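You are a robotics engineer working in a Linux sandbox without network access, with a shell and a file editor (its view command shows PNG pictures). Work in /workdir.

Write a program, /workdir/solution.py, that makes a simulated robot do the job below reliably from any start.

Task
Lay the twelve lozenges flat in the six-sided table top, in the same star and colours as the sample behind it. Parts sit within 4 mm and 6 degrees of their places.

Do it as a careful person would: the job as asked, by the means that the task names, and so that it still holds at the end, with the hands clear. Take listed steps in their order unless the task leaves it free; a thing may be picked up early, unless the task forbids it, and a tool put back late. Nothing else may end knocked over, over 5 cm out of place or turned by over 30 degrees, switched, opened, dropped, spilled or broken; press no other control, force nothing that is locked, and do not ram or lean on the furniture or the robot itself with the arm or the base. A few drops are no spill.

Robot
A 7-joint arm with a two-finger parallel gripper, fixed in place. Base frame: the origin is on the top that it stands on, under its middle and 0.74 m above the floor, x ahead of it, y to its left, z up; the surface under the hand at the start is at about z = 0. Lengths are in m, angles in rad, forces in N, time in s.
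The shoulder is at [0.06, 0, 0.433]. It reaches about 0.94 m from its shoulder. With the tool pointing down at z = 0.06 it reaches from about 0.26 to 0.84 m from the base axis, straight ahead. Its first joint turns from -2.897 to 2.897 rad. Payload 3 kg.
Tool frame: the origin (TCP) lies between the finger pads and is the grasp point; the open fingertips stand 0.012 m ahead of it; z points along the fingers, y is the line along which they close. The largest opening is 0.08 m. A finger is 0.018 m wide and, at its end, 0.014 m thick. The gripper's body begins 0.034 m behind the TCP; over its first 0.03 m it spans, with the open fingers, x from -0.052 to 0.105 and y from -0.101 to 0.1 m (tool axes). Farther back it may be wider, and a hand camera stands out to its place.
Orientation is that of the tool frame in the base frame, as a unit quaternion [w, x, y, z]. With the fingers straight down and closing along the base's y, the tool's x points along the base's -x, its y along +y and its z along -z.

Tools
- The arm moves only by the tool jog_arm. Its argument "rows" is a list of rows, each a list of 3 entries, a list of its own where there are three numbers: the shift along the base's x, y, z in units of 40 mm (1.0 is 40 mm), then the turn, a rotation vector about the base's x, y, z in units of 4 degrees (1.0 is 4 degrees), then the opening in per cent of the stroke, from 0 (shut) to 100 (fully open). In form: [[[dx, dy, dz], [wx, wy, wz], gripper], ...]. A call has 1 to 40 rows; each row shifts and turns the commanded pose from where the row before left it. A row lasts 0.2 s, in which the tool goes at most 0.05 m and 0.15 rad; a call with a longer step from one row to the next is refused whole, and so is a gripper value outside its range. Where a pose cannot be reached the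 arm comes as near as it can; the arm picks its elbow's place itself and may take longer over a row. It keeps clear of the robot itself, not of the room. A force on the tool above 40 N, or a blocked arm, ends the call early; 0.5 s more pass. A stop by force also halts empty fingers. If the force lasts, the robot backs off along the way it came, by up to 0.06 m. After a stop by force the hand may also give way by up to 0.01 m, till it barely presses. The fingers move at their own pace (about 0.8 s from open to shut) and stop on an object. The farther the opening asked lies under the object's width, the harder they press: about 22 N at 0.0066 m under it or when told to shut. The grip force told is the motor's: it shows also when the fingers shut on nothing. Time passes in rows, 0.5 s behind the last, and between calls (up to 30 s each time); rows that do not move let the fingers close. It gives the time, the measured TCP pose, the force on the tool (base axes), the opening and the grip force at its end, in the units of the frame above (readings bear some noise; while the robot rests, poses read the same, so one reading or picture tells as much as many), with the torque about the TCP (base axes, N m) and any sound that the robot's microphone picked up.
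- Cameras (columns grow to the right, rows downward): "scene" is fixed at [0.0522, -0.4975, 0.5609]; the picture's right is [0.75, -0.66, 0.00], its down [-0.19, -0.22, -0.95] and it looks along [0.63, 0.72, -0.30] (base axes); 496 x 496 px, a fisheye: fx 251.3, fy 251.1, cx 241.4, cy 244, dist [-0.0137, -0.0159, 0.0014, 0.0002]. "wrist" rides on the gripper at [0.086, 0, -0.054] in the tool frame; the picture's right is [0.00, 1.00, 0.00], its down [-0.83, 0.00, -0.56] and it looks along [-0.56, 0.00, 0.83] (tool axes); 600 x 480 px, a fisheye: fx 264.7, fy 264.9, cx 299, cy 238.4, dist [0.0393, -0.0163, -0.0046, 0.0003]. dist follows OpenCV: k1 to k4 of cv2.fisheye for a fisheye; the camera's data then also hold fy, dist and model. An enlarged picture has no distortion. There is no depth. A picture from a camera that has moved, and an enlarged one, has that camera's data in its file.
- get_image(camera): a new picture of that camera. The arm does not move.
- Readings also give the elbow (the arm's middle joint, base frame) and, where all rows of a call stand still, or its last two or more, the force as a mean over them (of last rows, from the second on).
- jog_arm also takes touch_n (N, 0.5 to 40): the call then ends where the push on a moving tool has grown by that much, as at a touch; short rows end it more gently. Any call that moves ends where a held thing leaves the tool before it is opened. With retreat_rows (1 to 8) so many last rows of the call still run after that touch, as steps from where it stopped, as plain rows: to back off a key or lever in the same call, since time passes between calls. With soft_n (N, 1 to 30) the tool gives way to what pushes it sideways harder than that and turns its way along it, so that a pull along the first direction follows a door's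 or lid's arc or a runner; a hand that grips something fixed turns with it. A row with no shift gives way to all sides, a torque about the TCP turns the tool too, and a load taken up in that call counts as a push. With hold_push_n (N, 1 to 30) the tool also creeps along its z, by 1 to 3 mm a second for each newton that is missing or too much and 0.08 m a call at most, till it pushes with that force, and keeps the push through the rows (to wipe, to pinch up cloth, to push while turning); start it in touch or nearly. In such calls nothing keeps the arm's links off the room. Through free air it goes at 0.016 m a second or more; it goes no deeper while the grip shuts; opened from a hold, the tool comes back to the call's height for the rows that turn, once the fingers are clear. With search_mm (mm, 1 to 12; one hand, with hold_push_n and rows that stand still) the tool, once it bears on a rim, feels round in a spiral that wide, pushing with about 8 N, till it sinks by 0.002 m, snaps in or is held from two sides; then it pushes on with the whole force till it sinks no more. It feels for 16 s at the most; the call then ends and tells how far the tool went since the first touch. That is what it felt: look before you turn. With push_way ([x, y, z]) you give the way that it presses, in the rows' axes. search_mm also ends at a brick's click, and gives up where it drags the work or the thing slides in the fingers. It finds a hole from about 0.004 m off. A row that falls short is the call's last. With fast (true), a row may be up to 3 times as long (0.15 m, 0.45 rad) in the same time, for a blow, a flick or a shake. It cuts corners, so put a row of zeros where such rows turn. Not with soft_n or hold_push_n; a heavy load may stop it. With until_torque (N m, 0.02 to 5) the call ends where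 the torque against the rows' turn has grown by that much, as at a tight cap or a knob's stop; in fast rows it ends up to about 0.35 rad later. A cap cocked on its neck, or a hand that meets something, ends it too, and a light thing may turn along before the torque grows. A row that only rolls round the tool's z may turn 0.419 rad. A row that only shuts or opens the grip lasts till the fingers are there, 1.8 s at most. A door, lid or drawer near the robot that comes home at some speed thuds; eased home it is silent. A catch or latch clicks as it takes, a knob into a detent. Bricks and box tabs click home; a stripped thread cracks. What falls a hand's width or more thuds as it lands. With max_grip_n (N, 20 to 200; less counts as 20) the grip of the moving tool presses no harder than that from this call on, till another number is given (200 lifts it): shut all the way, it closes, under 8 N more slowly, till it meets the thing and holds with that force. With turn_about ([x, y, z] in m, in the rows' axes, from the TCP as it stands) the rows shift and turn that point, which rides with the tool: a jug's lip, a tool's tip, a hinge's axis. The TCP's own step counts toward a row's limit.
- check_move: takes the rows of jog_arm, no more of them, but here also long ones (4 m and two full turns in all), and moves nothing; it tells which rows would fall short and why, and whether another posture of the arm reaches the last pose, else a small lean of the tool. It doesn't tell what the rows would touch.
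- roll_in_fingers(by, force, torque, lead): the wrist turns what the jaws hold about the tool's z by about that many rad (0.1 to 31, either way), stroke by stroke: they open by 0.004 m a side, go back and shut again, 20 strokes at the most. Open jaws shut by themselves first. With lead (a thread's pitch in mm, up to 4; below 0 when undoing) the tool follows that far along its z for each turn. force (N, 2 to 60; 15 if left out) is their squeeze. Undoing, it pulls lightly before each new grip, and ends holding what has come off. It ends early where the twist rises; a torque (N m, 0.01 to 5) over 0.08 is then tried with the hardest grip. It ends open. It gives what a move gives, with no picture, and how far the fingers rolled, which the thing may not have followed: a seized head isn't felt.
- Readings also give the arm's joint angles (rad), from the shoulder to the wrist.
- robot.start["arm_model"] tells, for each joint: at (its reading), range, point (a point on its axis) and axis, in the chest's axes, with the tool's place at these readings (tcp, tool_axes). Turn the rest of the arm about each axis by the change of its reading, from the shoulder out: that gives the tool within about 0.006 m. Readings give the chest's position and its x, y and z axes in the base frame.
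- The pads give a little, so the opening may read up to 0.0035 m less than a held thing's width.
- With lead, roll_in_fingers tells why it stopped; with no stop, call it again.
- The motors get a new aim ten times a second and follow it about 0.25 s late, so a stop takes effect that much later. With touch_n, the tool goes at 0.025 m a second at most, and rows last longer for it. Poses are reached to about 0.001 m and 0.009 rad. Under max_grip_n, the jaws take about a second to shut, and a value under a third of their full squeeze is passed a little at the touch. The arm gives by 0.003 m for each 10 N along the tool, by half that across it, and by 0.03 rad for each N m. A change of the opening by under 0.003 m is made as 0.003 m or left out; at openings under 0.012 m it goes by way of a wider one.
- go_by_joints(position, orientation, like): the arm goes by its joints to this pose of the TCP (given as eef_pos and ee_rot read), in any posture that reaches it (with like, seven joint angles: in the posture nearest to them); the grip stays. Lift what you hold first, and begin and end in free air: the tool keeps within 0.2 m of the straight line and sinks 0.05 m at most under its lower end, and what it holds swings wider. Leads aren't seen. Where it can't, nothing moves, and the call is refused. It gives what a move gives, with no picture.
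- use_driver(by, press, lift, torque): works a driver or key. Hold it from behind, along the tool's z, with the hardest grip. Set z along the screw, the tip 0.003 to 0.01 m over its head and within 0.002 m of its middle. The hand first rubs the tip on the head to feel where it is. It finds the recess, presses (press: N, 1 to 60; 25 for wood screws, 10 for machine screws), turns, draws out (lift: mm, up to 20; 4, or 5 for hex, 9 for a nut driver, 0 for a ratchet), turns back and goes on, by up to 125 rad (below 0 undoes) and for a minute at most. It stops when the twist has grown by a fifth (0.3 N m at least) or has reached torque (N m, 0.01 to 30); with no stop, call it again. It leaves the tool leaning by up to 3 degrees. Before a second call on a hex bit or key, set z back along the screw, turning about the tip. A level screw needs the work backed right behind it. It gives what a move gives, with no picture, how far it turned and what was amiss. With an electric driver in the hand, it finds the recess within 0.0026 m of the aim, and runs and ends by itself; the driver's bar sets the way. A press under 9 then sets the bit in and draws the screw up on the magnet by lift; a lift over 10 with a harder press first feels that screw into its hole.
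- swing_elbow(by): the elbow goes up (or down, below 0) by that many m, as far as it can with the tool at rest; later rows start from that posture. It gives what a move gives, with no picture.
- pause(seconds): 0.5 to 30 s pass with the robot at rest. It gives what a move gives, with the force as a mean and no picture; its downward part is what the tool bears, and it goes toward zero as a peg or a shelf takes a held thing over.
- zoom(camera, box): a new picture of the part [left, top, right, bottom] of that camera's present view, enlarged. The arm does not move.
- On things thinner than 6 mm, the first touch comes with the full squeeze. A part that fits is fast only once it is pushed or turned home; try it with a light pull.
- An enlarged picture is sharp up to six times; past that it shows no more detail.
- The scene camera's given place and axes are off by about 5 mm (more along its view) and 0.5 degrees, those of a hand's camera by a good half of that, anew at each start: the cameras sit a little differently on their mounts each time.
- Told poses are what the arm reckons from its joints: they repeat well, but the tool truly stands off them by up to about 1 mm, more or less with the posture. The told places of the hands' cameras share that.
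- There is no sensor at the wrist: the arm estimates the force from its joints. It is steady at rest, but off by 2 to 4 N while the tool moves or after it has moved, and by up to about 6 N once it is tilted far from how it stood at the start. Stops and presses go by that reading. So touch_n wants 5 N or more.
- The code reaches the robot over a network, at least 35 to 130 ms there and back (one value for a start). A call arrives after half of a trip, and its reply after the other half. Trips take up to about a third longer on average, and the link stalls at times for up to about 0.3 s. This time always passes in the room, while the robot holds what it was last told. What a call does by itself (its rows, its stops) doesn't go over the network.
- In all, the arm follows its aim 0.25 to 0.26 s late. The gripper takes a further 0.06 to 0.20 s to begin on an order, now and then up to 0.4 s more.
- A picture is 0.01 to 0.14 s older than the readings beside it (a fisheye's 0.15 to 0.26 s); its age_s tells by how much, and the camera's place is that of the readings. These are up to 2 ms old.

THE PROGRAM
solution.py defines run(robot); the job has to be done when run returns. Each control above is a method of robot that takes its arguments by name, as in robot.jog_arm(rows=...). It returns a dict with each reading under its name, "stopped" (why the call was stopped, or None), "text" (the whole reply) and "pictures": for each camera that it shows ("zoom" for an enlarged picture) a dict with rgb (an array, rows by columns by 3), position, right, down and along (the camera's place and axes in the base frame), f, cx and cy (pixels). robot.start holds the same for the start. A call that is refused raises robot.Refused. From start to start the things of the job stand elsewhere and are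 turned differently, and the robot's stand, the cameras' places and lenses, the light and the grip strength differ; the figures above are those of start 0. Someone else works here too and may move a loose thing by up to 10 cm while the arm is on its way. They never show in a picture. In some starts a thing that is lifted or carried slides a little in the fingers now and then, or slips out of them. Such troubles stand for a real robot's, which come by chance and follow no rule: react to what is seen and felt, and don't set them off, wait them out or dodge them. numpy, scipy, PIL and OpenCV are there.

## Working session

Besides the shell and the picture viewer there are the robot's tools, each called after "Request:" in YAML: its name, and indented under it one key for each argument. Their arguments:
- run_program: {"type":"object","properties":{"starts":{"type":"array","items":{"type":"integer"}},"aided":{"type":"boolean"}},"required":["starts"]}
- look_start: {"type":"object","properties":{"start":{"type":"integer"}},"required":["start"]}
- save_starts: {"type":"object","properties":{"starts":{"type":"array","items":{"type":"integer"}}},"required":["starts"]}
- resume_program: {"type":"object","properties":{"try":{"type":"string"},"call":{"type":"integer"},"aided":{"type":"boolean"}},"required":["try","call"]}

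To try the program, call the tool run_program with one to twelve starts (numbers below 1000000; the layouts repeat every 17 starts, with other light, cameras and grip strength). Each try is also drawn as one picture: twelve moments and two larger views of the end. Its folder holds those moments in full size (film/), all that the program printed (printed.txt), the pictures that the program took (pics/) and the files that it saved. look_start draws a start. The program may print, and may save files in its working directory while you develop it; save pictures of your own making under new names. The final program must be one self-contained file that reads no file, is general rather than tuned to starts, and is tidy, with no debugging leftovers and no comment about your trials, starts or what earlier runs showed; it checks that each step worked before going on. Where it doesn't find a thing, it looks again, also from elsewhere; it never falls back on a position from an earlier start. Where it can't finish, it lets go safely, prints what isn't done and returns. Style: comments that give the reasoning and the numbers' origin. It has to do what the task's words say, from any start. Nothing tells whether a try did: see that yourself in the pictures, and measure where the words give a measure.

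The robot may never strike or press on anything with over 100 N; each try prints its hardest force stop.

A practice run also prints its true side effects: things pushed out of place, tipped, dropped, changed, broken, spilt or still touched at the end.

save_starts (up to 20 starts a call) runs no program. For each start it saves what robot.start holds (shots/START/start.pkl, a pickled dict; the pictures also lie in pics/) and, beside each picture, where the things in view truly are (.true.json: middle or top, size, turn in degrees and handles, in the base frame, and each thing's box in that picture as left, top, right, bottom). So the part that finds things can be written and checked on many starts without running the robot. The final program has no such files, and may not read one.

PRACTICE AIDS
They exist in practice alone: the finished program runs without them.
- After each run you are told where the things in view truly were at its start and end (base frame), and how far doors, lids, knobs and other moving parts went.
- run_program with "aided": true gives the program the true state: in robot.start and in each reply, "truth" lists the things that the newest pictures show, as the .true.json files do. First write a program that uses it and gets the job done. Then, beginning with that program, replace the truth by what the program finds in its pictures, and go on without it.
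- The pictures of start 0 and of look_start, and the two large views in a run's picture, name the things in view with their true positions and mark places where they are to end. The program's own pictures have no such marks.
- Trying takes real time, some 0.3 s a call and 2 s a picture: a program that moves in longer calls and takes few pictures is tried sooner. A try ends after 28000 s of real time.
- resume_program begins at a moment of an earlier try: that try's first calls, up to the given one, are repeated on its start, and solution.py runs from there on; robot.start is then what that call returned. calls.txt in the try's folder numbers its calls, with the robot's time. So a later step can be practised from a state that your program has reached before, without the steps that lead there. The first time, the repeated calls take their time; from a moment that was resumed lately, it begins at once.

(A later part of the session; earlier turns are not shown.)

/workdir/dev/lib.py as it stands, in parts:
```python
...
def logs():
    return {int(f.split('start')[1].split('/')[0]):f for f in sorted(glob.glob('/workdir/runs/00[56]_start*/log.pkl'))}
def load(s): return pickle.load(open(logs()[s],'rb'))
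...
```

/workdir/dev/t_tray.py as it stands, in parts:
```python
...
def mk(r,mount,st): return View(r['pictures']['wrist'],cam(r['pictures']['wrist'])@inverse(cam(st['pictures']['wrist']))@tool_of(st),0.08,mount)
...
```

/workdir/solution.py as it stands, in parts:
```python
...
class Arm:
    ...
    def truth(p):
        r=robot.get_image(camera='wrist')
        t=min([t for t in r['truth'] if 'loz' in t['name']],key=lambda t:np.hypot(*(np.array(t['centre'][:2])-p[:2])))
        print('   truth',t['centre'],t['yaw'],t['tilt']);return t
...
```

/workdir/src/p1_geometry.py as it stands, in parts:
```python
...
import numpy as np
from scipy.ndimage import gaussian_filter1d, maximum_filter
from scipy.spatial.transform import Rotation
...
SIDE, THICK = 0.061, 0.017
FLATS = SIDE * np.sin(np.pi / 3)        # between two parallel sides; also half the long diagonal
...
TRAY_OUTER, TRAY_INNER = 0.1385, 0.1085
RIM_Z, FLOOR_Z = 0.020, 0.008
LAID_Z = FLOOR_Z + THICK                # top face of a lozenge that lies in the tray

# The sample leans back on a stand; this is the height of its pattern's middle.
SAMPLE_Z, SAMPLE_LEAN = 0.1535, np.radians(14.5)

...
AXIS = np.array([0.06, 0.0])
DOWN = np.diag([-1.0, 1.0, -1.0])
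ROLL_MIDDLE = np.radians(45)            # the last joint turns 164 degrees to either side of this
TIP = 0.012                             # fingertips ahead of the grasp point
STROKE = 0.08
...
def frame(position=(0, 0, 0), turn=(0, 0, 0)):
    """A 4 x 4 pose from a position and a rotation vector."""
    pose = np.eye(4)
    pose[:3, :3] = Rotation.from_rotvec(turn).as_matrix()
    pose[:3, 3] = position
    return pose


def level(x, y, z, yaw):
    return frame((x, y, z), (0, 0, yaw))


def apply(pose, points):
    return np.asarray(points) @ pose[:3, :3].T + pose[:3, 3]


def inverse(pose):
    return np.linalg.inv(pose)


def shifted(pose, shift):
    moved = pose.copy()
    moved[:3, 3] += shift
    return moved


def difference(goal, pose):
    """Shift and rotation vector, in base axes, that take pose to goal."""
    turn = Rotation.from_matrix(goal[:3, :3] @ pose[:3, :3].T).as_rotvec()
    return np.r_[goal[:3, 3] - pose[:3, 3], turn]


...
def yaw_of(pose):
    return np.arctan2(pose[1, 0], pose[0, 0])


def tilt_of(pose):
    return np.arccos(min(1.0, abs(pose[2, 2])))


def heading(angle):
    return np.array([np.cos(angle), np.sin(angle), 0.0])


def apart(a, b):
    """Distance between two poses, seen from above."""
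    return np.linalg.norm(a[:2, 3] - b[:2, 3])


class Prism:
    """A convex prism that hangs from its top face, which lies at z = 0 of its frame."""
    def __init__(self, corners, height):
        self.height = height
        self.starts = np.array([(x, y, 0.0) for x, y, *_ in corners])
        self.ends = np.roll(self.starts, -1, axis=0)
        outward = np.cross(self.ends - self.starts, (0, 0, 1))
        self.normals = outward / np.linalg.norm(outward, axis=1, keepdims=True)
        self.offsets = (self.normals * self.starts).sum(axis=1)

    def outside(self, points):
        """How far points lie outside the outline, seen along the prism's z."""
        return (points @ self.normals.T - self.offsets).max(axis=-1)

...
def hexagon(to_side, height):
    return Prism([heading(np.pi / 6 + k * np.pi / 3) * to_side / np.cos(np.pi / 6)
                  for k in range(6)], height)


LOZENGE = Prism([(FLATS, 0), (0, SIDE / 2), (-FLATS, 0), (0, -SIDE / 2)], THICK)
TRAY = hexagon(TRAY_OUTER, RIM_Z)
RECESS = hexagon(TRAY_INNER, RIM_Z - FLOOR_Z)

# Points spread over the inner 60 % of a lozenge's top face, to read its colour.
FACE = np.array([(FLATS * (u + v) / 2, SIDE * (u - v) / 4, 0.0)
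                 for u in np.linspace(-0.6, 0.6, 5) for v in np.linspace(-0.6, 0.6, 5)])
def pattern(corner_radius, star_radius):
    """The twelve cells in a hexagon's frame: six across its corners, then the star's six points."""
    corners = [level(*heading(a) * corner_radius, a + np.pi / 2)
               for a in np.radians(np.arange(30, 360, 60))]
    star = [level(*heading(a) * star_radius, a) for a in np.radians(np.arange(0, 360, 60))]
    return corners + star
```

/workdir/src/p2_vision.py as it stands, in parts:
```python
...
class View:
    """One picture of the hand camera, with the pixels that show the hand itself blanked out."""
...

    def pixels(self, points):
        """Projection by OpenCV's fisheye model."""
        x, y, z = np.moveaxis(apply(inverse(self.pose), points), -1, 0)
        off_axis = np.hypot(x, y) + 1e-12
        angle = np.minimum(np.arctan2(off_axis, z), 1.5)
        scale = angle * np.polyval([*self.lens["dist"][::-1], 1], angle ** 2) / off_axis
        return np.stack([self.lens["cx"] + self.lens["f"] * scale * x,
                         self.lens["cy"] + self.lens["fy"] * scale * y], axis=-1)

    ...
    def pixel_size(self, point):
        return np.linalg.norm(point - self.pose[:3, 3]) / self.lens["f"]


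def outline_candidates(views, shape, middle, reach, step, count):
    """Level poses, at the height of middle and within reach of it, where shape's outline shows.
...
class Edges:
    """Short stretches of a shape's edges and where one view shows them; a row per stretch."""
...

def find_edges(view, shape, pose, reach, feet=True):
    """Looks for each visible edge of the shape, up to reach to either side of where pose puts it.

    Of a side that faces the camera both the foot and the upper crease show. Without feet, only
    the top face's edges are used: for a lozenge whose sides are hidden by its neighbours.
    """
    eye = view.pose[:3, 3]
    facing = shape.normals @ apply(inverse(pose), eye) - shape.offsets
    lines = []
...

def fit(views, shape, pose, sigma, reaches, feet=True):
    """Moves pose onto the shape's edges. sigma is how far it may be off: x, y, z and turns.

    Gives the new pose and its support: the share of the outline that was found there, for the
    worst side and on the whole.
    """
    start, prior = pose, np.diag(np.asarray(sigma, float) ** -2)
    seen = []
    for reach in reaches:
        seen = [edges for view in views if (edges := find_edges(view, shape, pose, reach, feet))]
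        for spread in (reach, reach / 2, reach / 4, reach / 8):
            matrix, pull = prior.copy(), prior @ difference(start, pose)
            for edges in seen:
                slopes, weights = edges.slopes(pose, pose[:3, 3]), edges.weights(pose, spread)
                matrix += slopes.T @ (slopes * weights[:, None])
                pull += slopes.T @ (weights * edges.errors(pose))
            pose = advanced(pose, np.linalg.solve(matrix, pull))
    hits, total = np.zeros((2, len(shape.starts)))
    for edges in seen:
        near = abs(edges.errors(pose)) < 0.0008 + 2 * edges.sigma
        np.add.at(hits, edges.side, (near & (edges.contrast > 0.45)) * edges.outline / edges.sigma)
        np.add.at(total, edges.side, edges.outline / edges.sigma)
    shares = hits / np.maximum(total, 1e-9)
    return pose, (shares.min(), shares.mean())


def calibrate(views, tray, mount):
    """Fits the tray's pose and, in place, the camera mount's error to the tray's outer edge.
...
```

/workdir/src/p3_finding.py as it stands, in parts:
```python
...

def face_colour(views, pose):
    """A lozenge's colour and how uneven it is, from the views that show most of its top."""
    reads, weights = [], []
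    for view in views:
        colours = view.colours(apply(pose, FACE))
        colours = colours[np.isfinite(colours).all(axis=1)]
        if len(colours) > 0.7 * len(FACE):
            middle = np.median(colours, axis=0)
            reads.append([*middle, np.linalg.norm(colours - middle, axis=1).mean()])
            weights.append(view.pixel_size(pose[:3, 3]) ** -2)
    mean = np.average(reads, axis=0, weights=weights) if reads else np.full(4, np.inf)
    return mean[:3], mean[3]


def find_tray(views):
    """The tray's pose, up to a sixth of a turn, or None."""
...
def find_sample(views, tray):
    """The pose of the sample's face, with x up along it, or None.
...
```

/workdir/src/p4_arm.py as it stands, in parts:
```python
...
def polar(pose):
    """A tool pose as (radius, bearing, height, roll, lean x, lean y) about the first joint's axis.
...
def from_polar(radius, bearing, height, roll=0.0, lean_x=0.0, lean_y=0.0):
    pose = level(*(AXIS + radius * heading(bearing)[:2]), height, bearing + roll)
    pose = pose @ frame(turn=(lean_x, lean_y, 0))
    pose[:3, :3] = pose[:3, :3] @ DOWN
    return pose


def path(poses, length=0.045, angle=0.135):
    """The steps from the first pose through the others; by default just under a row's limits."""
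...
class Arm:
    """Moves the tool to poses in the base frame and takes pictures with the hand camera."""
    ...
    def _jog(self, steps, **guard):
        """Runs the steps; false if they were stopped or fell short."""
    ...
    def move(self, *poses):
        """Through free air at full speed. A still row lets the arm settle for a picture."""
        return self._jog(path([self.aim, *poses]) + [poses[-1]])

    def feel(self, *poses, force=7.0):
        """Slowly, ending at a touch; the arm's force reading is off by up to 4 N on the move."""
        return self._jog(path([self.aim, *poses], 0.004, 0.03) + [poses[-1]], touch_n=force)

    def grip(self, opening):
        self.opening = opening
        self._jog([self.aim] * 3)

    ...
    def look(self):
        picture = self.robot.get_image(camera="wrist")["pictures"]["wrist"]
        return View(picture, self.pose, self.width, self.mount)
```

View /workdir/runs/007_start14/film.png

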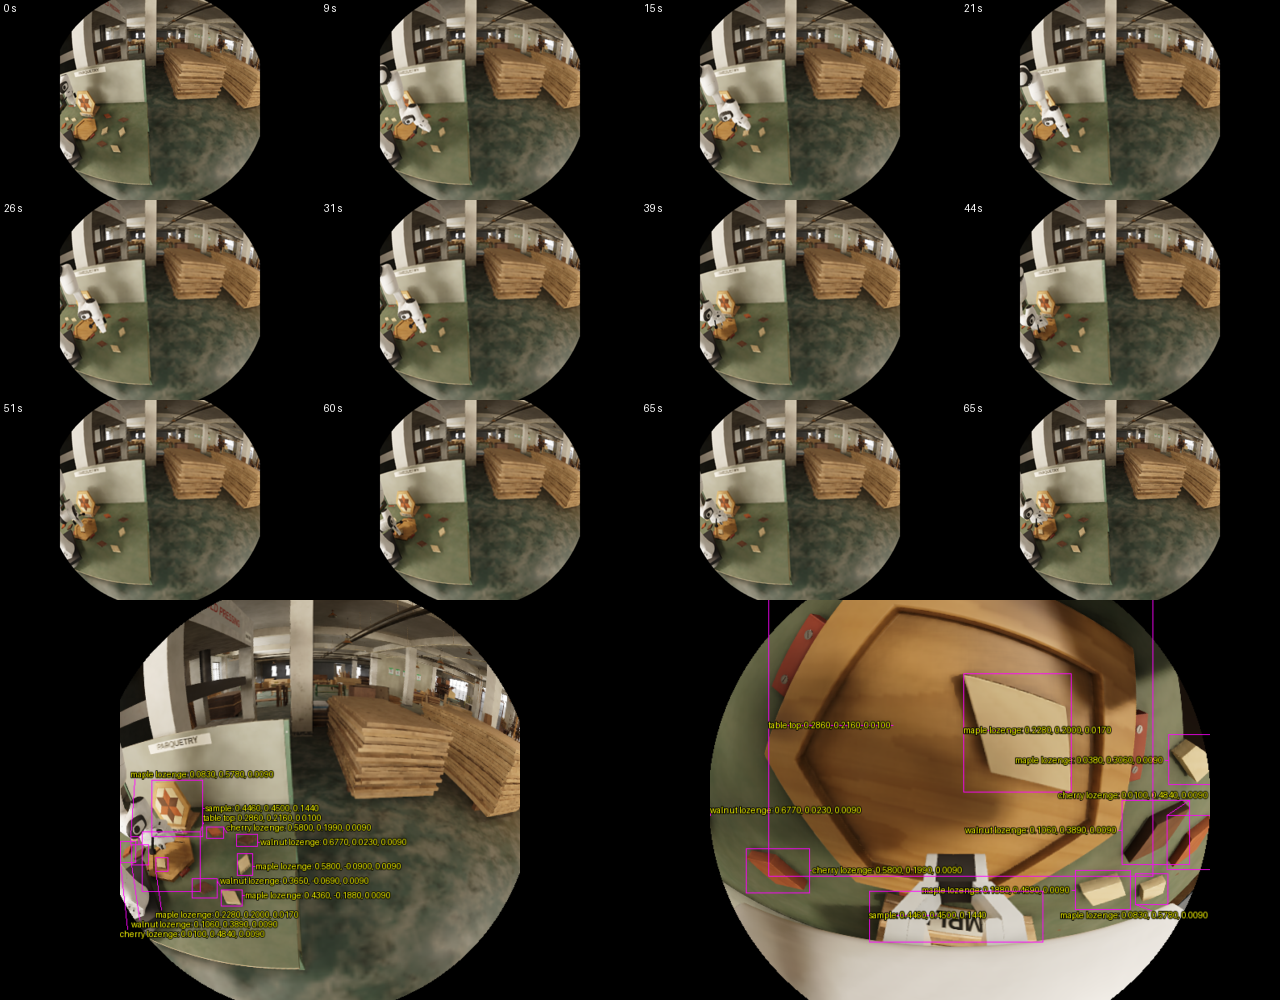

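```bash
cd /workdir && python - <<'E'
p='/workdir/src/p2_vision.py'
s=open(p).read()
a=s.index('def find_edges(');b=s.index('def fit(')
s=s[:a]+'''def visible_lines(view, shape, pose, reach, clearance):
    """The shape's edges to look for, as (points, side, on the outline), in stretches of 12 mm.

    Of a side that faces the camera, the foot is on the outline and the top edge is a crease,
    which is used only where it lies well apart from the foot. clearance, if given, knows the
    things around: a foot that they hide leaves the top edge as the outline.
    """
    eye = apply(inverse(pose), view.pose[:3, 3])
    stretches = round(np.linalg.norm(shape.ends[0] - shape.starts[0]) / 0.012)
    along = np.linspace(0.07, 0.93, 5 * stretches).reshape(stretches, 5, 1)
    tops = shape.starts[:, None, None] + along * (shape.ends - shape.starts)[:, None, None]
    points = np.stack([tops, tops - (0, 0, shape.height)], axis=1)
    shown = np.ones(points.shape[:3], bool)
    if clearance:
        middles = points[..., 2, None, :]
        rays = (eye - middles) / np.linalg.norm(eye - middles, axis=-1, keepdims=True)
        sight = apply(pose, middles + rays * np.arange(0.003, 0.045, 0.004)[:, None])
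        shown = clearance(sight).min(axis=-1) > -0.0005
    for k, ((top, foot), (top_shown, foot_shown)) in enumerate(zip(points, shown)):
        distance = np.linalg.norm(top.mean(axis=(0, 1)) - eye)
        wall = shape.height * (shape.normals[k] @ eye - shape.offsets[k]) / distance
        foot_shown &= wall > 0
        yield top[top_shown & ~foot_shown], k, True
        yield foot[foot_shown], k, True
        if wall > max(1.5 * reach, 5 * distance / view.lens["f"]):
            yield top[top_shown & foot_shown], k, False


def find_edges(view, shape, pose, reach, clearance=None):
    """Looks for the shape's edges up to reach to either side of where pose puts them."""
    found = []
    for local, k, outline in visible_lines(view, shape, pose, reach, clearance):
        if not len(local):
            continue
        points = apply(pose, local)
        outward = np.cross(points[0, 1] - points[0, 0], view.pose[:3, 3] - points[0, 0])
        outward /= np.linalg.norm(outward)
        pixel = view.pixel_size(points.mean(axis=(0, 1)))
        span = max(reach, 2.5 * pixel)
        step = max(pixel / 3, span / 24)
        blur = max(0.6 * pixel, span / 8) / step
        offsets = step * np.arange(-int(span / step + 2 * blur), int(span / step + 2 * blur) + 1)
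        profile = view.colours(points[:, :, None] + offsets[:, None] * outward).mean(axis=1)
        # Scaled so that a sharp step reads about as its height.
        slope = gaussian_filter1d(profile, blur, axis=1, order=1, mode="nearest")
        slope = np.linalg.norm(slope, axis=2) * 2.5 * np.hypot(blur, pixel / step)
        for row, point in zip(slope, local.mean(axis=1)):
            if not np.isfinite(row).all():
                continue
            crest = (row[1:-1] >= row[:-2]) & (row[1:-1] > row[2:])
            # Any clear edge counts the same, so that a neighbour's stronger one does not win.
            merit = crest * np.tanh(row[1:-1]) * np.exp(-(offsets[1:-1] / span) ** 2)
            i = np.argmax(merit) + 1
            bend = min(row[i - 1] - 2 * row[i] + row[i + 1], -1e-6)
            offset = offsets[i] - step * np.clip((row[i + 1] - row[i - 1]) / (2 * bend), -1, 1)
            sigma = np.hypot(0.4 * pixel, 0.00015) * (1 if outline else 2)
            found.append((point, outward, apply(pose, point) + offset * outward, sigma,
                          row[i] * crest[i - 1], k, outline))
    return Edges(*map(np.array, zip(*found))) if found else None


'''+s[b:]
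s=s.replace('def fit(views, shape, pose, sigma, reaches, feet=True):','def fit(views, shape, pose, sigma, reaches, clearance=None):')
s=s.replace('''        seen = [edges for view in views if (edges := find_edges(view, shape, pose, reach, feet))]
''','''        seen = [edges for view in views
                if (edges := find_edges(view, shape, pose, reach, clearance))]
''')
s=s.replace('''    def pixels(self, points):''','''    def blank(self, shape, pose):
        """Takes a near thing out of the picture, so that its edges are not mistaken for others."""
        rim = shape.rim * 1.06
        corners = self.pixels(apply(pose, np.vstack([rim, rim - (0, 0, shape.height)])))
        mask = np.zeros(self.image.shape[:2], np.uint8)
        cv2.fillConvexPoly(mask, cv2.convexHull(corners.round().astype(np.int32)), 1)
        self.image[mask > 0] = np.nan

    def pixels(self, points):''')
open(p,'w').write(s)

p='/workdir/src/p1_geometry.py'
s=open(p).read()
s=s.replace('''        self.offsets = (self.normals * self.starts).sum(axis=1)
''','''        self.offsets = (self.normals * self.starts).sum(axis=1)
        self.rim = np.linspace(self.starts, self.ends, 10, endpoint=False).reshape(-1, 3)
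''')
s=s.replace('''from scipy.ndimage''','''from scipy.cluster.hierarchy import fclusterdata
from scipy.ndimage''')
s=s.replace('''def heading(angle):''','''def twins(pose):
    """A lozenge looks the same after half a turn."""
    return pose, pose @ level(0, 0, 0, np.pi)


def aligned(pose, like):
    """The twin of a lozenge's pose that is turned most like another."""
    return max(twins(pose), key=lambda twin: twin[:3, 0] @ like[:3, 0])


def heading(angle):''')
s=s.replace('''
# Points spread over''','''SAMPLE = hexagon(TRAY_OUTER, 0.13)      # with the strut behind it
SAMPLE_FOOT = Prism([(0.13, 0.115), (-0.055, 0.115), (-0.055, -0.115), (0.13, -0.115)], 0.04)

# Points spread over''')
open(p,'w').write(s)

p='/workdir/src/p3_finding.py'
s=open(p).read()
s+='''

def read_sample(views, sample):
    """The woods' colours and each cell's wood, or None if a cell is not in view."""
    colours = np.array([face_colour(views, sample @ cell)[0]
                        for cell in pattern(1.5 * SIDE, FLATS)])
    if not np.isfinite(colours).all():
        return None
    kinds = fclusterdata(colours * HUE, WOODS, "maxclust", method="ward") - 1
    return np.array([colours[kinds == k].mean(axis=0) for k in range(kinds.max() + 1)]), kinds


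@dataclass(eq=False)
class Lozenge:
    """A piece as last seen, or a cell of the pattern as it is to be filled."""
    pose: np.ndarray
    wood: int

    def lies_in(self, cell, shift=0.0025, turn=np.radians(3.5)):
        miss = difference(aligned(self.pose, cell.pose), cell.pose)
        return (self.wood == cell.wood and np.linalg.norm(miss[:3]) < shift
                and np.linalg.norm(miss[3:]) < turn)


class Bench:
    """What is known of the things on the bench."""

    def __init__(self, tray, sample, woods, kinds):
        # The sample is copied as if it were laid on its back: its top is the tray's far side.
        facing = np.arctan2(-sample[0, 1], sample[1, 1])
        yaw = max(yaw_of(tray) + np.arange(6) * np.pi / 3, key=lambda yaw: np.cos(yaw - facing))
        self.tray = level(*tray[:2, 3], RIM_Z, yaw)
        self.sample = sample
        self.sample_foot = level(*sample[:2, 3], SAMPLE_FOOT.height, facing)
        # Behind the sample's stand there may be a wall.
        self.back = apply(inverse(self.tray), sample[:3, 3])[0] + SAMPLE.height
        self.woods = woods
        floor = shifted(self.tray, (0, 0, LAID_Z - RIM_Z))
        self.cells = [Lozenge(floor @ cell, kind)
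                      for cell, kind in zip(pattern(CORNER_RADIUS, STAR_RADIUS), kinds)]
        self.pieces = []

    def fixtures(self, points):
        """The points' distance from the sample and from the back of the bench."""
        return np.min([SAMPLE.clearance(apply(inverse(self.sample), points)),
                       SAMPLE_FOOT.clearance(apply(inverse(self.sample_foot), points)),
                       self.back - apply(inverse(self.tray), points)[..., 0]], axis=0)

    def clearance(self, points, skip=None):
        """The points' distance from the bench, the tray and all pieces but one."""
        local = apply(inverse(self.tray), points)
        in_recess = np.minimum(-RECESS.outside(local), local[..., 2] + RECESS.height)
        return np.min([points[..., 2], np.maximum(TRAY.clearance(local), in_recess)]
                      + [LOZENGE.clearance(apply(inverse(piece.pose), points))
                         for piece in self.pieces if piece is not skip], axis=0)

    def room(self, pose, skip=None):
        """The gap all round a lozenge at this pose, taken at half its height."""
        points = np.vstack([LOZENGE.rim, FACE]) - (0, 0, THICK / 2)
        return self.clearance(apply(pose, points), skip).min()

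    def touches_tray(self, pose):
        return TRAY.outside(apply(inverse(self.tray) @ pose, LOZENGE.rim)).min() < -0.003

    def anchor(self, view):
        """Corrects a view's pose by the tray's edge, which it shows to a fraction of a millimetre.

        The told pose is off by up to a millimetre or two, differently in each posture of the arm.
        """
        seen, _ = fit([view], TRAY, self.tray, [0.0015, 0.0015, 0.001] + [0.004] * 3,
                      [0.004, 0.002, 0.0015], self.clearance)
        view.told = self.tray @ inverse(seen) @ view.told

    def wood_at(self, views, pose):
        """Which wood the top face at this pose shows, or None if it is none of them."""
        colour, uneven = face_colour(views, pose)
        off = np.linalg.norm((self.woods - colour) * HUE, axis=1)
        return off.argmin() if off.min() < 1.3 and uneven < 0.45 else None

    def measure(self, views, pose, flat, reach, skip=None):
        """Fits a lozenge near pose. Gives it, or None if there is none, and the fit's support."""
        shown = [view for view in views
                 if np.isfinite(view.colours(apply(pose, FACE))).mean() > 0.7]
        views = sorted(shown, key=lambda view: view.pixel_size(pose[:3, 3]))[:5]
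        sigma = [0.01, 0.01, 0.0005, 0.002, 0.002, 0.2] if flat else [0.01] * 3 + [0.2] * 3
        reaches = [reach, *(r for r in (0.004, 0.002) if r < reach), 0.0015]
        pose, (worst, mean) = fit(views, LOZENGE, pose, sigma, reaches,
                                  lambda points: self.clearance(points, skip))
        wood = self.wood_at(views, pose)
        if wood is None or worst < 0.25 or mean < 0.68:
            return None, mean
        return Lozenge(pose, wood), mean

    def take_stock(self, views):
        """Finds the pieces anew: in the cells, flat on the bench, and then in any other pose."""
        self.pieces = []

        def add(seeds, flat, reach):
            found = [self.measure(views, seed, flat, reach) for seed in seeds]
            for piece, _ in sorted(found, key=lambda item: -item[1]):
                if (piece and len(self.pieces) < len(self.cells) and self.room(piece.pose) > -0.003
                        and self.fixtures(piece.pose[:3, 3]) > 0):
                    self.pieces.append(piece)

        def seeds(height, reach, count):
            middle = np.array([*self.tray[:2, 3], height])
            return [seed for seed in outline_candidates(views, LOZENGE, middle, reach, 0.004, count)
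                    if all(apart(seed, piece.pose) > 0.012 or piece.pose[2, 3] < height - 0.01
                           for piece in self.pieces)]

        for cell in self.cells:
            add([cell.pose], True, 0.002)
        if len(self.pieces) < len(self.cells):
            add([seed for seed in seeds(THICK, 0.66, 50) if not self.touches_tray(seed)], True, 0.007)
        if len(self.pieces) < len(self.cells):
            add(seeds(LAID_Z, TRAY_INNER, 25), True, 0.007)
        for height in (0.026, 0.034, 0.042):
            if len(self.pieces) < len(self.cells):
                add(seeds(height, 0.66, 50), False, 0.01)
'''
s=s.replace('''def face_colour(''','''WOODS = 3                               # a light one, a red one and a dark one
HUE = np.array([0.5, 1, 1])             # to tell woods apart, lightness counts less still


def face_colour(''',1)
open(p,'w').write(s)
p='/workdir/src/p1_geometry.py'
s=open(p).read()
s=s.replace('''
# The sample leans''','''
# Laid edge to edge, the pattern is 2.8 mm narrower all round than the tray. The cells' middles
# are set so far out that this play is shared among all joints, 1.7 mm each.
CORNER_RADIUS, STAR_RADIUS = 1.5 * SIDE + 0.0029, FLATS + 0.0017

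# The sample leans''')
open(p,'w').write(s)
E
cat > src/p5_job.py <<'E'


# ---------------------------------------------------------------- the hand's poses

OVERLAP = 0.006         # how much of a lozenge's height the fingertips take
FINGER_GAP = 0.0015     # they stay this far above other things: the told pose is good to 1 mm
WIDE = FLATS + 0.014    # the opening for taking a lozenge
AJAR = FLATS + 0.007    # and for letting it go
CARRY_Z = 0.09          # of the TCP: low, so that a piece that slips does not fall far

# Points on the hand in the tool frame: the gripper's body, the camera across it, the wrist.
BODY = np.array(
    [(x, y, z) for z in (-0.034, -0.065, -0.1)
     for xs, ys in (((-0.034, 0, 0.034), np.linspace(-0.101, 0.101, 9)),
                    ((-0.052, 0.07, 0.105), (-0.05, 0, 0.05))) for x in xs for y in ys]
    + [heading(a) * 0.09 + (0, 0, z) for a in np.arange(16) * np.pi / 8 for z in (-0.14, -0.2, -0.3)])


def fingers(opening):
    """Points on the fingers, which are 18 x 14 mm at the tip and thicker farther up."""
    return np.array([(x, side * (opening / 2 + y), z) for side in (-1, 1) for x in (-0.009, 0, 0.009)
                     for y, z in ((0.001, TIP), (0.007, TIP), (0.014, TIP), (0.02, 0))])


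def fingertips_at(point, yaw, pitch):
    """The tool's pose with the middle of its tips at a point, pitched about the closing line."""
    pose = level(*point, yaw) @ frame(turn=(0, pitch, 0)) @ frame((0, 0, TIP))
    pose[:3, :3] = pose[:3, :3] @ DOWN
    return pose


def grasps(most_pitch):
    """Tool poses in a lozenge's frame that grip two parallel sides, each with a cost.

    The pads stay flat on the sides at any pitch, which extends the reach inward and outward.
    """
    return [(fingertips_at((0, 0, -OVERLAP), np.radians(yaw), np.radians(pitch)), abs(pitch) / 6)
            for yaw in (30, -30) for pitch in range(-most_pitch, most_pitch + 1, 6)]


def backed_off(tool):
    """The pose at carrying height on the tool's own axis."""
    return shifted(tool, tool[:3, 2] * (CARRY_Z - tool[2, 3]) / tool[2, 2])


def above(tool):
    return shifted(tool, (0, 0, CARRY_Z - tool[2, 3]))


def strain(tool):
    """How awkward a pose is for the arm; infinite if it is not a centimetre inside its reach.

    By the arm's model, the tool reaches from 0.24 to 0.78 m when it points down at the bench.
    Leaning the hand adds 0.43 m per rad to that inward and 0.16 m per rad outward.
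    """
    radius, bearing, _, roll, *_ = polar(tool)
    lean = -tool[:3, 2] @ heading(bearing)
    if (radius + 0.43 * lean < 0.252 or radius + 0.16 * lean > 0.768
            or abs(roll - ROLL_MIDDLE) > np.radians(150)):
        return np.inf
    return abs(roll) / 2        # with no roll, the camera looks away from the robot and from glare


# ---------------------------------------------------------------- the job

class Setback(Exception):
    """A step did not work out. The job goes on after a fresh look at everything."""


class Job:
    def __init__(self, robot):
        self.arm = Arm(robot)
        self.bench = None
        self.held = None            # the piece in the fingers
        self.in_camera = None       # its pose in the camera's frame
        self.reachable = {}

    # ---- getting about

    def clear(self, tools, margin):
        return all(self.bench.fixtures(apply(tool, BODY)).min() > margin for tool in tools)

    def route(self, goal):
        """Poses that lead to the goal, or None: in to a radius where the hand can turn freely
        between the robot's own base and the sample, round, and out again."""
        ends = polar(self.arm.aim), polar(goal)
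        for outer, height in ((0.42, CARRY_Z), (0.33, CARRY_Z), (0.31, 0.13), (0.31, 0.34)):
            (leave, up), (arrive, over) = [
                [from_polar(np.clip(radius, 0.31, outer), bearing, h, roll)
                 for h in (z, max(z, height))] for radius, bearing, z, roll, *_ in ends]
            way = [leave, up, over, arrive, goal]
            if self.clear(path([self.arm.aim, *way], 0.02, 0.1)[1:], 0.008) and self.arm.reaches(*way):
                return way
        return None

    def travel(self, goal):
        way = self.route(goal)
        if not (way and self.arm.move(*way)):
            raise Setback("the arm did not get to where it was sent")

    def can_work_at(self, tool):
        """Whether the arm gets to this low pose, clear of the room and of the robot itself."""
        if strain(tool) == np.inf or not self.clear([tool, above(tool)], 0.012):
            return False
        if self.bench.clearance(apply(tool, BODY)).min() < 0.005:
            return False
        key = tool.round(3).tobytes()
        if key not in self.reachable:
            ends = [from_polar(0.36, bearing, 0.13, roll)
                    for _, bearing, _, roll, *_ in map(polar, (self.arm.aim, tool))]
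            self.reachable[key] = self.arm.reaches(*ends, backed_off(tool), tool)
        return self.reachable[key]

    def rise(self, height):
        """Up from wherever the hand is, by way of a radius at which the arm reaches any height."""
        low = self.arm.aim if self.arm.aim[2, 3] > CARRY_Z else above(self.arm.aim)
        _, bearing, z, roll, *_ = polar(low)
        self.arm.move(low)
        self.arm.move(from_polar(0.31, bearing, z, roll), from_polar(0.31, bearing, height, roll))

    # ---- looking

    def views_from(self, poses):
        views = []
        for pose in poses:
            self.arm.move(pose)
            views.append(self.arm.look())
        return views

    def survey(self, attempt):
        """Looks over the whole bench. Each further attempt looks from other places."""
        radius, height, turn = ((0.30, 0.31, 0), (0.40, 0.36, 16), (0.29, 0.33, -10))[attempt % 3]
        self.arm.opening = STROKE
        self.rise(height)
        bearings = np.radians(np.arange(-80, 81, 32) + turn)
        if attempt:
            bearings = np.r_[bearings[0] - 0.55, bearings, bearings[-1] + 0.55]
        if polar(self.arm.aim)[1] > 0:
            bearings = bearings[::-1]
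        views = self.views_from([from_polar(radius, bearing, height) for bearing in bearings])
        tray = self.bench.tray if self.bench else find_tray(views)
        sample = None if tray is None else find_sample(views, tray)
        if sample is None:
            raise Setback("the table top and its sample were not both found")
        # The hand hides the sample's top, unless it is tipped to look ahead.
        views += self.views_from([from_polar(0.33, polar(sample)[1], 0.33, lean_y=-0.35)])
        reading = read_sample(views, sample)
        if reading is None:
            raise Setback("the sample's pattern was not all in view")
        first = self.bench is None
        self.bench = Bench(tray, sample, *reading)
        close = self.tray_views()
        if first:
            tray, _ = calibrate(views + close, tray, self.arm.mount)
            self.bench = Bench(tray, sample, *reading)
        for view in close:
            self.bench.anchor(view)
        self.bench.take_stock(views + close)
        self.reachable.clear()

    def tray_views(self):
        """Close views of the tray with the hand turned four ways."""
        radius, bearing, *_ = polar(self.bench.tray)
        views = []
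        for height, roll in ((0.18, 0), (0.14, -1.3), (0.14, 1.5), (0.14, 2.9)):
            way = self.route(from_polar(max(radius + 0.01, 0.315), bearing, height, roll))
            if way and self.arm.move(*way):
                views.append(self.arm.look())
        return views

    def recheck(self, piece):
        """Measures a piece from where the hand is; it may not be where it was last seen."""
        view = self.arm.look()
        told = view.pose
        if self.bench.touches_tray(piece.pose):
            self.bench.anchor(view)
        flat = tilt_of(piece.pose) < 0.03
        seen, _ = self.bench.measure([view], piece.pose, flat, 0.006, piece)
        if seen is None or seen.wood != piece.wood:
            raise Setback("a lozenge is not where it was expected")
        piece.pose = seen.pose
        return told @ inverse(view.pose)

    def look_at_held(self, anchor=False):
        """The held piece's pose; anchored, it is measured against the tray in the same picture."""
        if not abs(self.arm.width - FLATS) < 0.004:
            raise Setback("the fingers do not hold a lozenge")
        view = self.arm.look()
        expected = view.pose @ self.in_camera
        pose, (worst, mean) = fit([view], LOZENGE, expected, [0.003] * 3 + [0.05] * 3,
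                                  [0.003, 0.002, 0.001])
        if mean < 0.7:
            raise Setback("the lozenge was not made out in the fingers")
        self.in_camera = inverse(view.pose) @ pose
        if anchor:
            view.blank(LOZENGE, pose)
            self.bench.anchor(view)
        return view.pose @ self.in_camera

    # ---- handling

    def can_take(self, piece, tool):
        points = apply(tool, fingers(WIDE))
        return self.bench.clearance(points, piece).min() > 0.001 and self.can_work_at(tool)

    def take(self, piece, tool):
        """Grips a piece with the tool as planned, and lifts it."""
        grasp = inverse(piece.pose) @ tool
        self.arm.opening = WIDE
        self.travel(backed_off(tool))
        to_told = self.recheck(piece)
        tool = to_told @ piece.pose @ grasp
        tool[2, 3] = (piece.pose @ grasp)[2, 3]
        camera = inverse(self.arm.pose) @ self.arm.camera
        self.arm.move(shifted(tool, -0.022 * tool[:3, 2]))
        if not self.arm.feel(tool):
            raise Setback("the fingers met something on the way down")
        self.arm.grip(0)
        self.held = piece
        self.in_camera = inverse(camera) @ inverse(grasp)
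        self.bench.pieces.remove(piece)
        self.arm.move(backed_off(tool))
        return self.look_at_held()

    def let_go(self, pose):
        """Opens the fingers, lifts them, and checks that the piece lies at the pose."""
        piece, self.held = self.held, None
        self.arm.grip(AJAR)
        piece.pose = pose
        self.bench.pieces.append(piece)
        self.arm.move(above(self.arm.aim))
        self.recheck(piece)

    def drop_needed(self, tool):
        """How far above this pose the piece is let go, so that the fingers touch nothing."""
        lifts = np.arange(0, 0.03, 0.0005)
        points = apply(tool, np.vstack([fingers(FLATS), fingers(AJAR + 0.004)]))
        gaps = self.bench.clearance(points + lifts[:, None, None] * (0, 0, 1)).min(axis=1)
        return lifts[np.argmax(np.r_[gaps[:-1] >= FINGER_GAP, True])]

    def way_in(self, goal):
        """The pose near the goal at which a piece goes down with the widest gap round it."""
        shifts = [np.array([x, y, 0]) * 0.0005 for x in range(-8, 9) for y in range(-8, 9)]
        return shifted(goal, max(shifts, key=lambda shift: (
            min(self.bench.room(shifted(goal, shift)), 0.003) - 0.15 * np.linalg.norm(shift))))

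    def lay(self, goal, pose):
        """Lays the held piece, now at pose, down at the goal.

        The fingers cannot enter the joints. So they hold only the top of the piece, lower it
        into its gap till they are just above its neighbours, and let it sink the rest of the way.
        """
        in_tray = self.bench.touches_tray(goal)
        entry = self.way_in(goal)

        def tool_for(place):
            return place @ inverse(pose) @ seen_from

        seen_from = self.arm.pose
        self.travel(above(tool_for(entry)))
        pose, seen_from = self.look_at_held(in_tray), self.arm.pose
        if in_tray:
            self.arm.feel(shifted(tool_for(entry), (0, 0, THICK + 0.004)))
            pose, seen_from = self.look_at_held(True), self.arm.pose
            self.arm.move(shifted(tool_for(entry), (0, 0, THICK + 0.002)))
        drop = (0, 0, max(self.drop_needed(tool_for(place)) for place in (entry, goal)) + 0.0005)
        if not self.arm.feel(shifted(tool_for(entry), drop)):
            raise Setback("the lozenge met something on the way down")
        if apart(entry, goal) > 0:
            self.arm.feel(shifted(tool_for(goal), drop))
        self.let_go(goal)

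    def slide(self, piece, goal):
        """Presses the shut fingers on a piece's top and slides it to the goal; false if the arm
        cannot get there. The pads grip the wood better than the wood grips the tray."""
        goal = aligned(goal, piece.pose)
        contacts = [fingertips_at((0, y, 0), np.radians(yaw), np.radians(pitch))
                    for pitch in (0, 6, -6, 12, -12) for y in (0, 0.01, -0.01)
                    for yaw in (90, -90, 0, 180)]
        contact = next((contact for contact in contacts
                        if all(self.can_work_at(pose @ contact) for pose in (goal, piece.pose))), None)
        if contact is None:
            return False
        self.arm.opening = 0
        self.travel(above(piece.pose @ contact))
        to_told = self.recheck(piece)
        start, end = to_told @ piece.pose @ contact, to_told @ goal @ contact
        self.arm.move(shifted(start, (0, 0, 0.012)))
        if self.arm.feel(shifted(start, (0, 0, -0.008))):
            raise Setback("the fingers did not meet the lozenge's top")
        # The arm gives by 3 mm for 10 N, which is the push wanted.
        press = (0, 0, self.arm.pose[2, 3] - start[2, 3] - 0.003)
        self.arm.press_along(shifted(start, press), shifted(end, press))
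        self.arm.opening = 0
        self.arm.move(above(self.arm.aim))
        self.arm.grip(STROKE)
        piece.pose = goal
        self.recheck(piece)
        return True

    # ---- deciding

    def open_cells(self):
        return [cell for cell in self.bench.cells
                if not any(piece.lies_in(cell) for piece in self.bench.pieces)]

    def loose_pieces(self):
        return [piece for piece in self.bench.pieces
                if not any(piece.lies_in(cell) for cell in self.bench.cells)]

    def transfer(self, pieces, goals, most_pitch):
        """Takes one of the pieces to one of the goals with one grasp, by the easiest way there
        is; false if there is none."""
        ways = [(cost + strain(start @ grasp) + strain(end @ grasp), piece, start, end, grasp)
                for grasp, cost in grasps(most_pitch) for piece in pieces
                for start in twins(piece.pose) for goal in goals for end in twins(goal)]
        for _, piece, start, end, grasp in sorted(ways, key=lambda way: way[0]):
            if (self.bench.room(end, piece) > -0.001 and self.can_work_at(end @ grasp)
                    and self.can_take(piece, start @ grasp)):
                piece.pose = start
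                self.lay(end, self.take(piece, start @ grasp))
                return True
        return False

    def spare_places(self):
        """Free places on the bench beside the tray, where the arm works at ease."""
        ring = [self.bench.tray[:3, 3] + radius * heading(angle)
                for radius in (0.23, 0.29) for angle in np.arange(24) * np.pi / 12]
        free = [point for point in ring if 0.34 < np.linalg.norm(point[:2] - AXIS) < 0.62
                and self.bench.fixtures(point) > 0.12
                and all(np.linalg.norm(point - piece.pose[:3, 3]) > 0.115
                        for piece in self.bench.pieces)]
        return [level(*point[:2], THICK, yaw) for point in free[:4] for yaw in (0, 1.05, 2.1)]

    def step(self):
        """Does the next thing that brings the pattern on; false if there is nothing it can do."""
        cells, loose = self.open_cells(), self.loose_pieces()
        for piece, cell in itertools.product(loose, cells):
            if (piece.lies_in(cell, 0.05, 0.3) and abs(piece.pose[2, 3] - LAID_Z) < 0.002
                    and tilt_of(piece.pose) < 0.03 and self.slide(piece, cell.pose)):
                return True
        strays = [piece for piece in loose if self.bench.touches_tray(piece.pose)]
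        if strays and self.transfer(strays, self.spare_places(), 18):
            return True
        # The corners come first: they rest against the rim, and then frame the star.
        cells = [cell for cell in cells if cell in self.bench.cells[:6]] or cells
        # Of these, the ones nearest the robot are the choosiest about the grasp.
        for cell in sorted(cells, key=lambda cell: polar(cell.pose)[0]):
            pieces = [piece for piece in loose if piece.wood == cell.wood]
            if self.transfer(pieces, [self.nearest_workable(cell)], 12):
                return True
        # What lies too near or too far for a steep grasp is first put where it can be taken anew.
        wanted = [piece for piece in loose if any(piece.wood == cell.wood for cell in cells)]
        return self.transfer(wanted, self.spare_places(), 42)

    def nearest_workable(self, cell):
        """The cell's pose, or where the robot's own base is in the open hand's way, a pose
        farther in from which the piece can be slid home."""
        inward = (self.bench.tray[:3, 3] - cell.pose[:3, 3]) * (1, 1, 0)
        for share in (0, 0.25, 0.48):
            pose = shifted(cell.pose, share * inward)
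            if any(self.can_work_at(twin @ grasp) for grasp, _ in sorted(
                    grasps(12), key=lambda item: item[1]) for twin in twins(pose)):
                return pose
        return cell.pose

    def free_hand(self):
        """After a setback: lifts the hand, and sets down what it may still hold."""
        if self.arm.aim[2, 3] < CARRY_Z:
            self.arm.move(above(self.arm.aim))
        if self.held and self.arm.width > 0.01:
            for place in self.spare_places():
                tool = place @ grasps(0)[0][0]
                way = self.can_work_at(tool) and self.route(above(tool))
                if way and self.arm.move(*way):
                    break
            self.arm.feel(shifted(self.arm.aim, (0, 0, 0.02 - self.arm.aim[2, 3])))
            self.arm.grip(min(self.arm.width + 0.012, STROKE))
            self.arm.move(above(self.arm.aim))
        self.held = None

    def work(self):
        """Surveys, and lays pieces till a step fails or none is left; then surveys again.

        The job is done when a survey finds every cell filled. It is given up after several
        rounds in a row that brought it no further.
        """
        fewest, idle, lost = 13, 0, 0
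        while idle < 7:
            try:
                self.survey(lost)
                lost = lost + 1 if len(self.bench.pieces) < len(self.bench.cells) else 0
                if not self.open_cells():
                    return True
                for _ in range(24):
                    if not (self.open_cells() and self.step()):
                        break
            except Setback as setback:
                print(f"Looking again: {setback}.")
                lost += self.bench is None
                self.free_hand()
            left = len(self.open_cells()) if self.bench else 12
            fewest, idle = min(left, fewest), 0 if left < fewest else idle + 1
        return False


def run(robot):
    job = Job(robot)
    done = job.work()
    job.arm.opening = STROKE
    job.rise(0.3)
    if done:
        print("All twelve lozenges lie in their places.")
    elif job.bench:
        print(f"Not done: {len(job.open_cells())} of the twelve places are not filled.")
    else:
        print("Not done: the table top or its sample was not found; nothing was moved.")
E
python - <<'E'
p='/workdir/src/p4_arm.py'
s=open(p).read()
s=s.replace('''    def grip(self''','''    def press_along(self, *poses):
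        """Slowly, with no stop at a touch."""
        return self._jog(path([self.aim, poses[0]]) + poses[:1] * 2 + path(poses, 0.004, 0.03))

    def grip(self''').replace("+ poses[:1] * 2 +","+ [poses[0]] * 2 +")
s=s.replace('''        return View(picture, self.pose, self.width, self.mount)''','''        view = View(picture, self.pose, self.width, self.mount)
        self.camera = view.pose
        return view''')
open(p,'w').write(s)
E
cat > dev/wrap.py <<'E'


# ======== development logging (not part of the final program)
import pickle as _pk, time as _tm
_run=run
def run(robot):
    LOG=[];S={'truth':[],'r':robot.start,'n':0,'pic':0,'cm':0}
    def f(a,k=1000,d=1): return np.round(np.asarray(a)*k,d).tolist()
    class R:
        start=robot.start;Refused=robot.Refused
        def jog_arm(s,**k):
            r=robot.jog_arm(**k);S['r']=r;S['n']+=1
            if r['stopped'] or 'out of reach' in r['text']: print('     [call %d] stop:'%S['n'],r['stopped'] or r['text'][:200],r['eef_pos'],r['contact_force'],r['width'])
            return r
        def check_move(s,**k):
            S['n']+=1;S['cm']+=1;return robot.check_move(**k)
        def get_image(s,**k):
            r=robot.get_image(**k);S['truth']=r.get('truth',[]);S['n']+=1;S['pic']+=1;return r
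        def __getattr__(s,n): return getattr(robot,n)
    def near(p):
        T=[t for t in S['truth'] if 'loz' in t['name']]
        if not T: return ''
        t=min(T,key=lambda t:np.linalg.norm(np.array(t['centre'])+[0,0,.0085]-p[:3,3]))
        return 'truth-est %s yaw %.1f tilt %s'%(f(np.array(t['centre'])+[0,0,.0085]-p[:3,3]),(t['yaw']-np.degrees(yaw_of(p))+90)%180-90,t['tilt'])
    def hook(cls,name,fn):
        old=getattr(cls,name)
        def new(self,*a,**k): return fn(old,self,*a,**k)
        setattr(cls,name,new)
    def look(old,self):
        v=old(self);j=S['job']
        LOG.append(dict(pic={k:x for k,x in v.lens.items()},tool=self.pose,width=self.width,mount=self.mount.copy(),truth=S['truth'],call=S['n'],in_camera=j.in_camera,held=j.held is not None,
            bench=None if j.bench is None else dict(tray=j.bench.tray,sample=j.bench.sample,woods=j.bench.woods,kinds=[c.wood for c in j.bench.cells],pieces=[(p.pose,p.wood) for p in j.bench.pieces])))
        return v
    hook(Arm,'look',look)
    global fit
    _fit=fit
    def fit(*a,**k):
        r=_fit(*a,**k)
        if a[1] is LOZENGE: S['sup']=r[1]
        else: S['anch']=(difference(r[0],a[2]),r[1])
        return r
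    def survey(old,self,*a):
        S['job']=self;t=_tm.time();old(self,*a)
        print('survey',a,'pic',len(LOG),'t=%.0f'%S['r']['clock'],'pieces',len(self.bench.pieces),np.bincount([p.wood for p in self.bench.pieces]).tolist(),'kinds',[int(c.wood) for c in self.bench.cells],'open',len(self.open_cells()),'real %.0f'%(_tm.time()-t))
        for p in self.loose_pieces():
            if self.bench.touches_tray(p.pose) or tilt_of(p.pose)>.03 or p.pose[2,3]>.02: print('   odd piece',f(p.pose[:3,3]),'tilt %.1f'%np.degrees(tilt_of(p.pose)),near(p.pose))
    hook(Job,'survey',survey)
    def take(old,self,piece,tool):
        c=polar(tool);print('take wood',piece.wood,'r %.3f az %.0f roll %.0f lean %.0f'%(c[0],*np.degrees([c[1],c[3],c[5]])),'call',S['n'],'t=%.0f'%S['r']['clock'],'checks',S['cm'])
        return old(self,piece,tool)
    hook(Job,'take',take)
    def lay(old,self,goal,*a):
        k=int(np.argmin([apart(c.pose,goal) for c in self.bench.cells]));print('  lay cell',k,'off %.1f'%(1000*apart(self.bench.cells[k].pose,goal)))
        return old(self,goal,*a)
    hook(Job,'lay',lay)
    def slide(old,self,piece,goal):
        print('slide by %.1f'%(1000*apart(piece.pose,goal)),'call',S['n']);return old(self,piece,goal)
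    hook(Job,'slide',slide)
    def recheck(old,self,piece,*a):
        b=piece.pose
        try: return old(self,piece,*a)
        finally:
            d=difference(piece.pose,b);print('    recheck #%d'%(len(LOG)-1),f(d[:3]),'yaw %.1f'%np.degrees(d[5]),'sup',f(S['sup'],1,2),near(piece.pose))
    hook(Job,'recheck',recheck)
    def held(old,self,*a,**k):
        b=self.in_camera;p=None
        try:
            p=old(self,*a,**k);return p
        finally:
            if p is None: print('    held #%d failed'%(len(LOG)-1),'w',self.arm.width,'sup',f(S['sup'],1,2))
            else:
                d=difference(inverse(b)@self.in_camera,np.eye(4));print('    held #%d'%(len(LOG)-1),'change',f(d[:3]),f(np.degrees(d[3:]),1),'sup',f(S['sup'],1,2),'tilt %.1f'%np.degrees(tilt_of(p)),near(p),('anchor %s %s'%(f(S['anch'][0]),f(S['anch'][1][1],1,2))) if a and a[0] else '')
    hook(Job,'look_at_held',held)
    try: _run(R())
    finally:
        for e in LOG: e['pic']['rgb']=cv2.imencode('.png',e['pic']['rgb'])[1]
        _pk.dump(LOG,open('log.pkl','wb'))
E
cat > dev/build.sh <<'E'
#!/bin/bash
cd /workdir
if [ "$1" = final ]; then cat src/p*.py > solution.py; else cat src/p*.py dev/wrap.py $1 > solution.py; fi
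python -c "import solution" && wc -l solution.py; rm -rf __pycache__
E
chmod +x dev/build.sh; dev/build.sh
cd dev; cat > t_stock.py <<'E'
from t_tray import *
cal=pickle.load(open('cal.pkl','rb'))
for s in logs():
    L=load(s);tray,mount=cal[s];V=[mk(r,mount,L[0][1]) for t,r in L[1:]]
    P=find_sample(V[:6],tray)
    cols=np.array([face_colour(V,P@c)[0] for c in pattern(1.5*SIDE,FLATS)])
    for k in range(6):
        if not np.isfinite(cols[k]).all(): cols[k]=cols[2]
    kinds=fclusterdata(cols*HUE,3,'maxclust',method='ward')-1
    b=Bench(tray,P,np.array([cols[kinds==k].mean(0) for k in range(3)]),kinds)
    t0=time.time();b.take_stock(V)
    T=[t for t in truth(L) if 'loz' in t['name']]
    off=np.sort([np.linalg.norm((b.woods-face_colour(V,p.pose)[0])*HUE,axis=1) for p in b.pieces],axis=1)
    err=[min(np.linalg.norm(p.pose[:2,3]-t['centre'][:2]) for t in T) for p in b.pieces]
    j=Job.__new__(Job);j.bench=b
    cl=[max(b.fixtures(apply(t@g,BODY)).min() for t in twins(c.pose) for g,_ in grasps(12) if strain(t@g)<9) for c in b.cells]
    print(s,kinds,len(b.pieces),np.bincount([p.wood for p in b.pieces]),'err %.1f'%(max(err)*1000),'off max %.2f margin %.2f'%(off[:,0].max(),(off[:,1]-off[:,0]).min()),'uneven %.2f'%max(face_colour(V,p.pose)[1] for p in b.pieces),'%.1fs'%(time.time()-t0),'clear %.3f'%min(cl),'spare',len(j.spare_places()))
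E
python t_stock.py
```

```text
1188 solution.py
10 [0 0 0 0 0 0 2 1 2 1 2 1] 12 [4 5 3] err 2.3 off max 1.22 margin 0.21 uneven 0.15 8.4s clear 0.059 spare 0
11 [0 0 0 0 0 0 2 1 2 1 2 1] 12 [5 4 3] err 3.0 off max 1.26 margin 0.03 uneven 0.15 18.2s clear 0.047 spare 6
17 [0 0 0 0 0 0 1 2 1 2 1 2] 12 [6 3 3] err 3.0 off max 1.19 margin 0.07 uneven 0.13 8.3s clear 0.035 spare 0
18 [0 0 0 0 0 0 2 1 2 1 2 1] 12 [5 4 3] err 1.6 off max 1.08 margin 0.18 uneven 0.17 8.5s clear 0.035 spare 0
19 [0 0 0 0 0 0 2 1 2 1 2 1] 12 [3 6 3] err 31.8 off max 1.15 margin 0.59 uneven 0.38 35.9s clear 0.035 spare 6
20 [0 0 0 0 0 0 2 1 2 1 2 1] 12 [4 5 3] err 2.6 off max 1.14 margin 0.17 uneven 0.18 8.5s clear 0.034 spare 0
21 [0 0 0 0 0 0 2 1 2 1 2 1] 12 [6 3 3] err 3.7 off max 1.07 margin 0.21 uneven 0.14 8.7s clear 0.034 spare 0
22 [0 0 0 0 0 0 2 1 2 1 2 1] 12 [6 3 3] err 4.2 off max 0.81 margin 0.47 uneven 0.19 8.5s clear 0.051 spare 0
23 [0 0 0 0 0 0 2 1 2 1 2 1] 12 [5 4 3] err 2.6 off max 1.05 margin 0.00 uneven 0.17 8.1s clear 0.031 spare 0
7 [0 0 0 0 0 0 2 1 2 1 2 1] 12 [5 4 3] err 2.8 off max 1.06 margin 0.02 uneven 0.17 8.6s clear 0.043 spare 0
8 [0 0 0 0 0 0 2 1 2 1 2 1] 12 [5 4 3] err 3.0 off max 1.25 margin 0.10 uneven 0.15 8.5s clear 0.031 spare 0
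9 [0 0 0 0 0 0 2 1 2 1 2 1] 12 [6 3 3] err 3.0 off max 0.71 margin 0.88 uneven 0.20 8.2s clear 0.081 spare 0
12 [0 0 0 0 0 0 2 1 2 1 2 1] 12 [6 3 3] err 2.6 off max 1.08 margin 0.23 uneven 0.13 8.2s clear 0.066 spare 6
13 [0 0 0 0 0 0 2 1 2 1 2 1] 12 [6 3 3] err 2.7 off max 1.06 margin 0.30 uneven 0.11 8.1s clear 0.057 spare 0
14 [0 0 0 0 0 0 2 1 2 1 2 1] 12 [6 3 3] err 2.5 off max 0.99 margin 0.19 uneven 0.13 8.0s clear 0.038 spare 0
15 [0 0 0 0 0 0 2 1 2 1 2 1] 12 [6 4 2] err 202.8 off max 0.88 margin 0.22 uneven 0.17 36.8s clear 0.031 spare 0
16 [0 0 0 0 0 0 2 1 2 1 2 1] 12 [4 5 3] err 3.1 off max 1.10 margin 0.19 uneven 0.14 8.8s clear 0.065 spare 0
```

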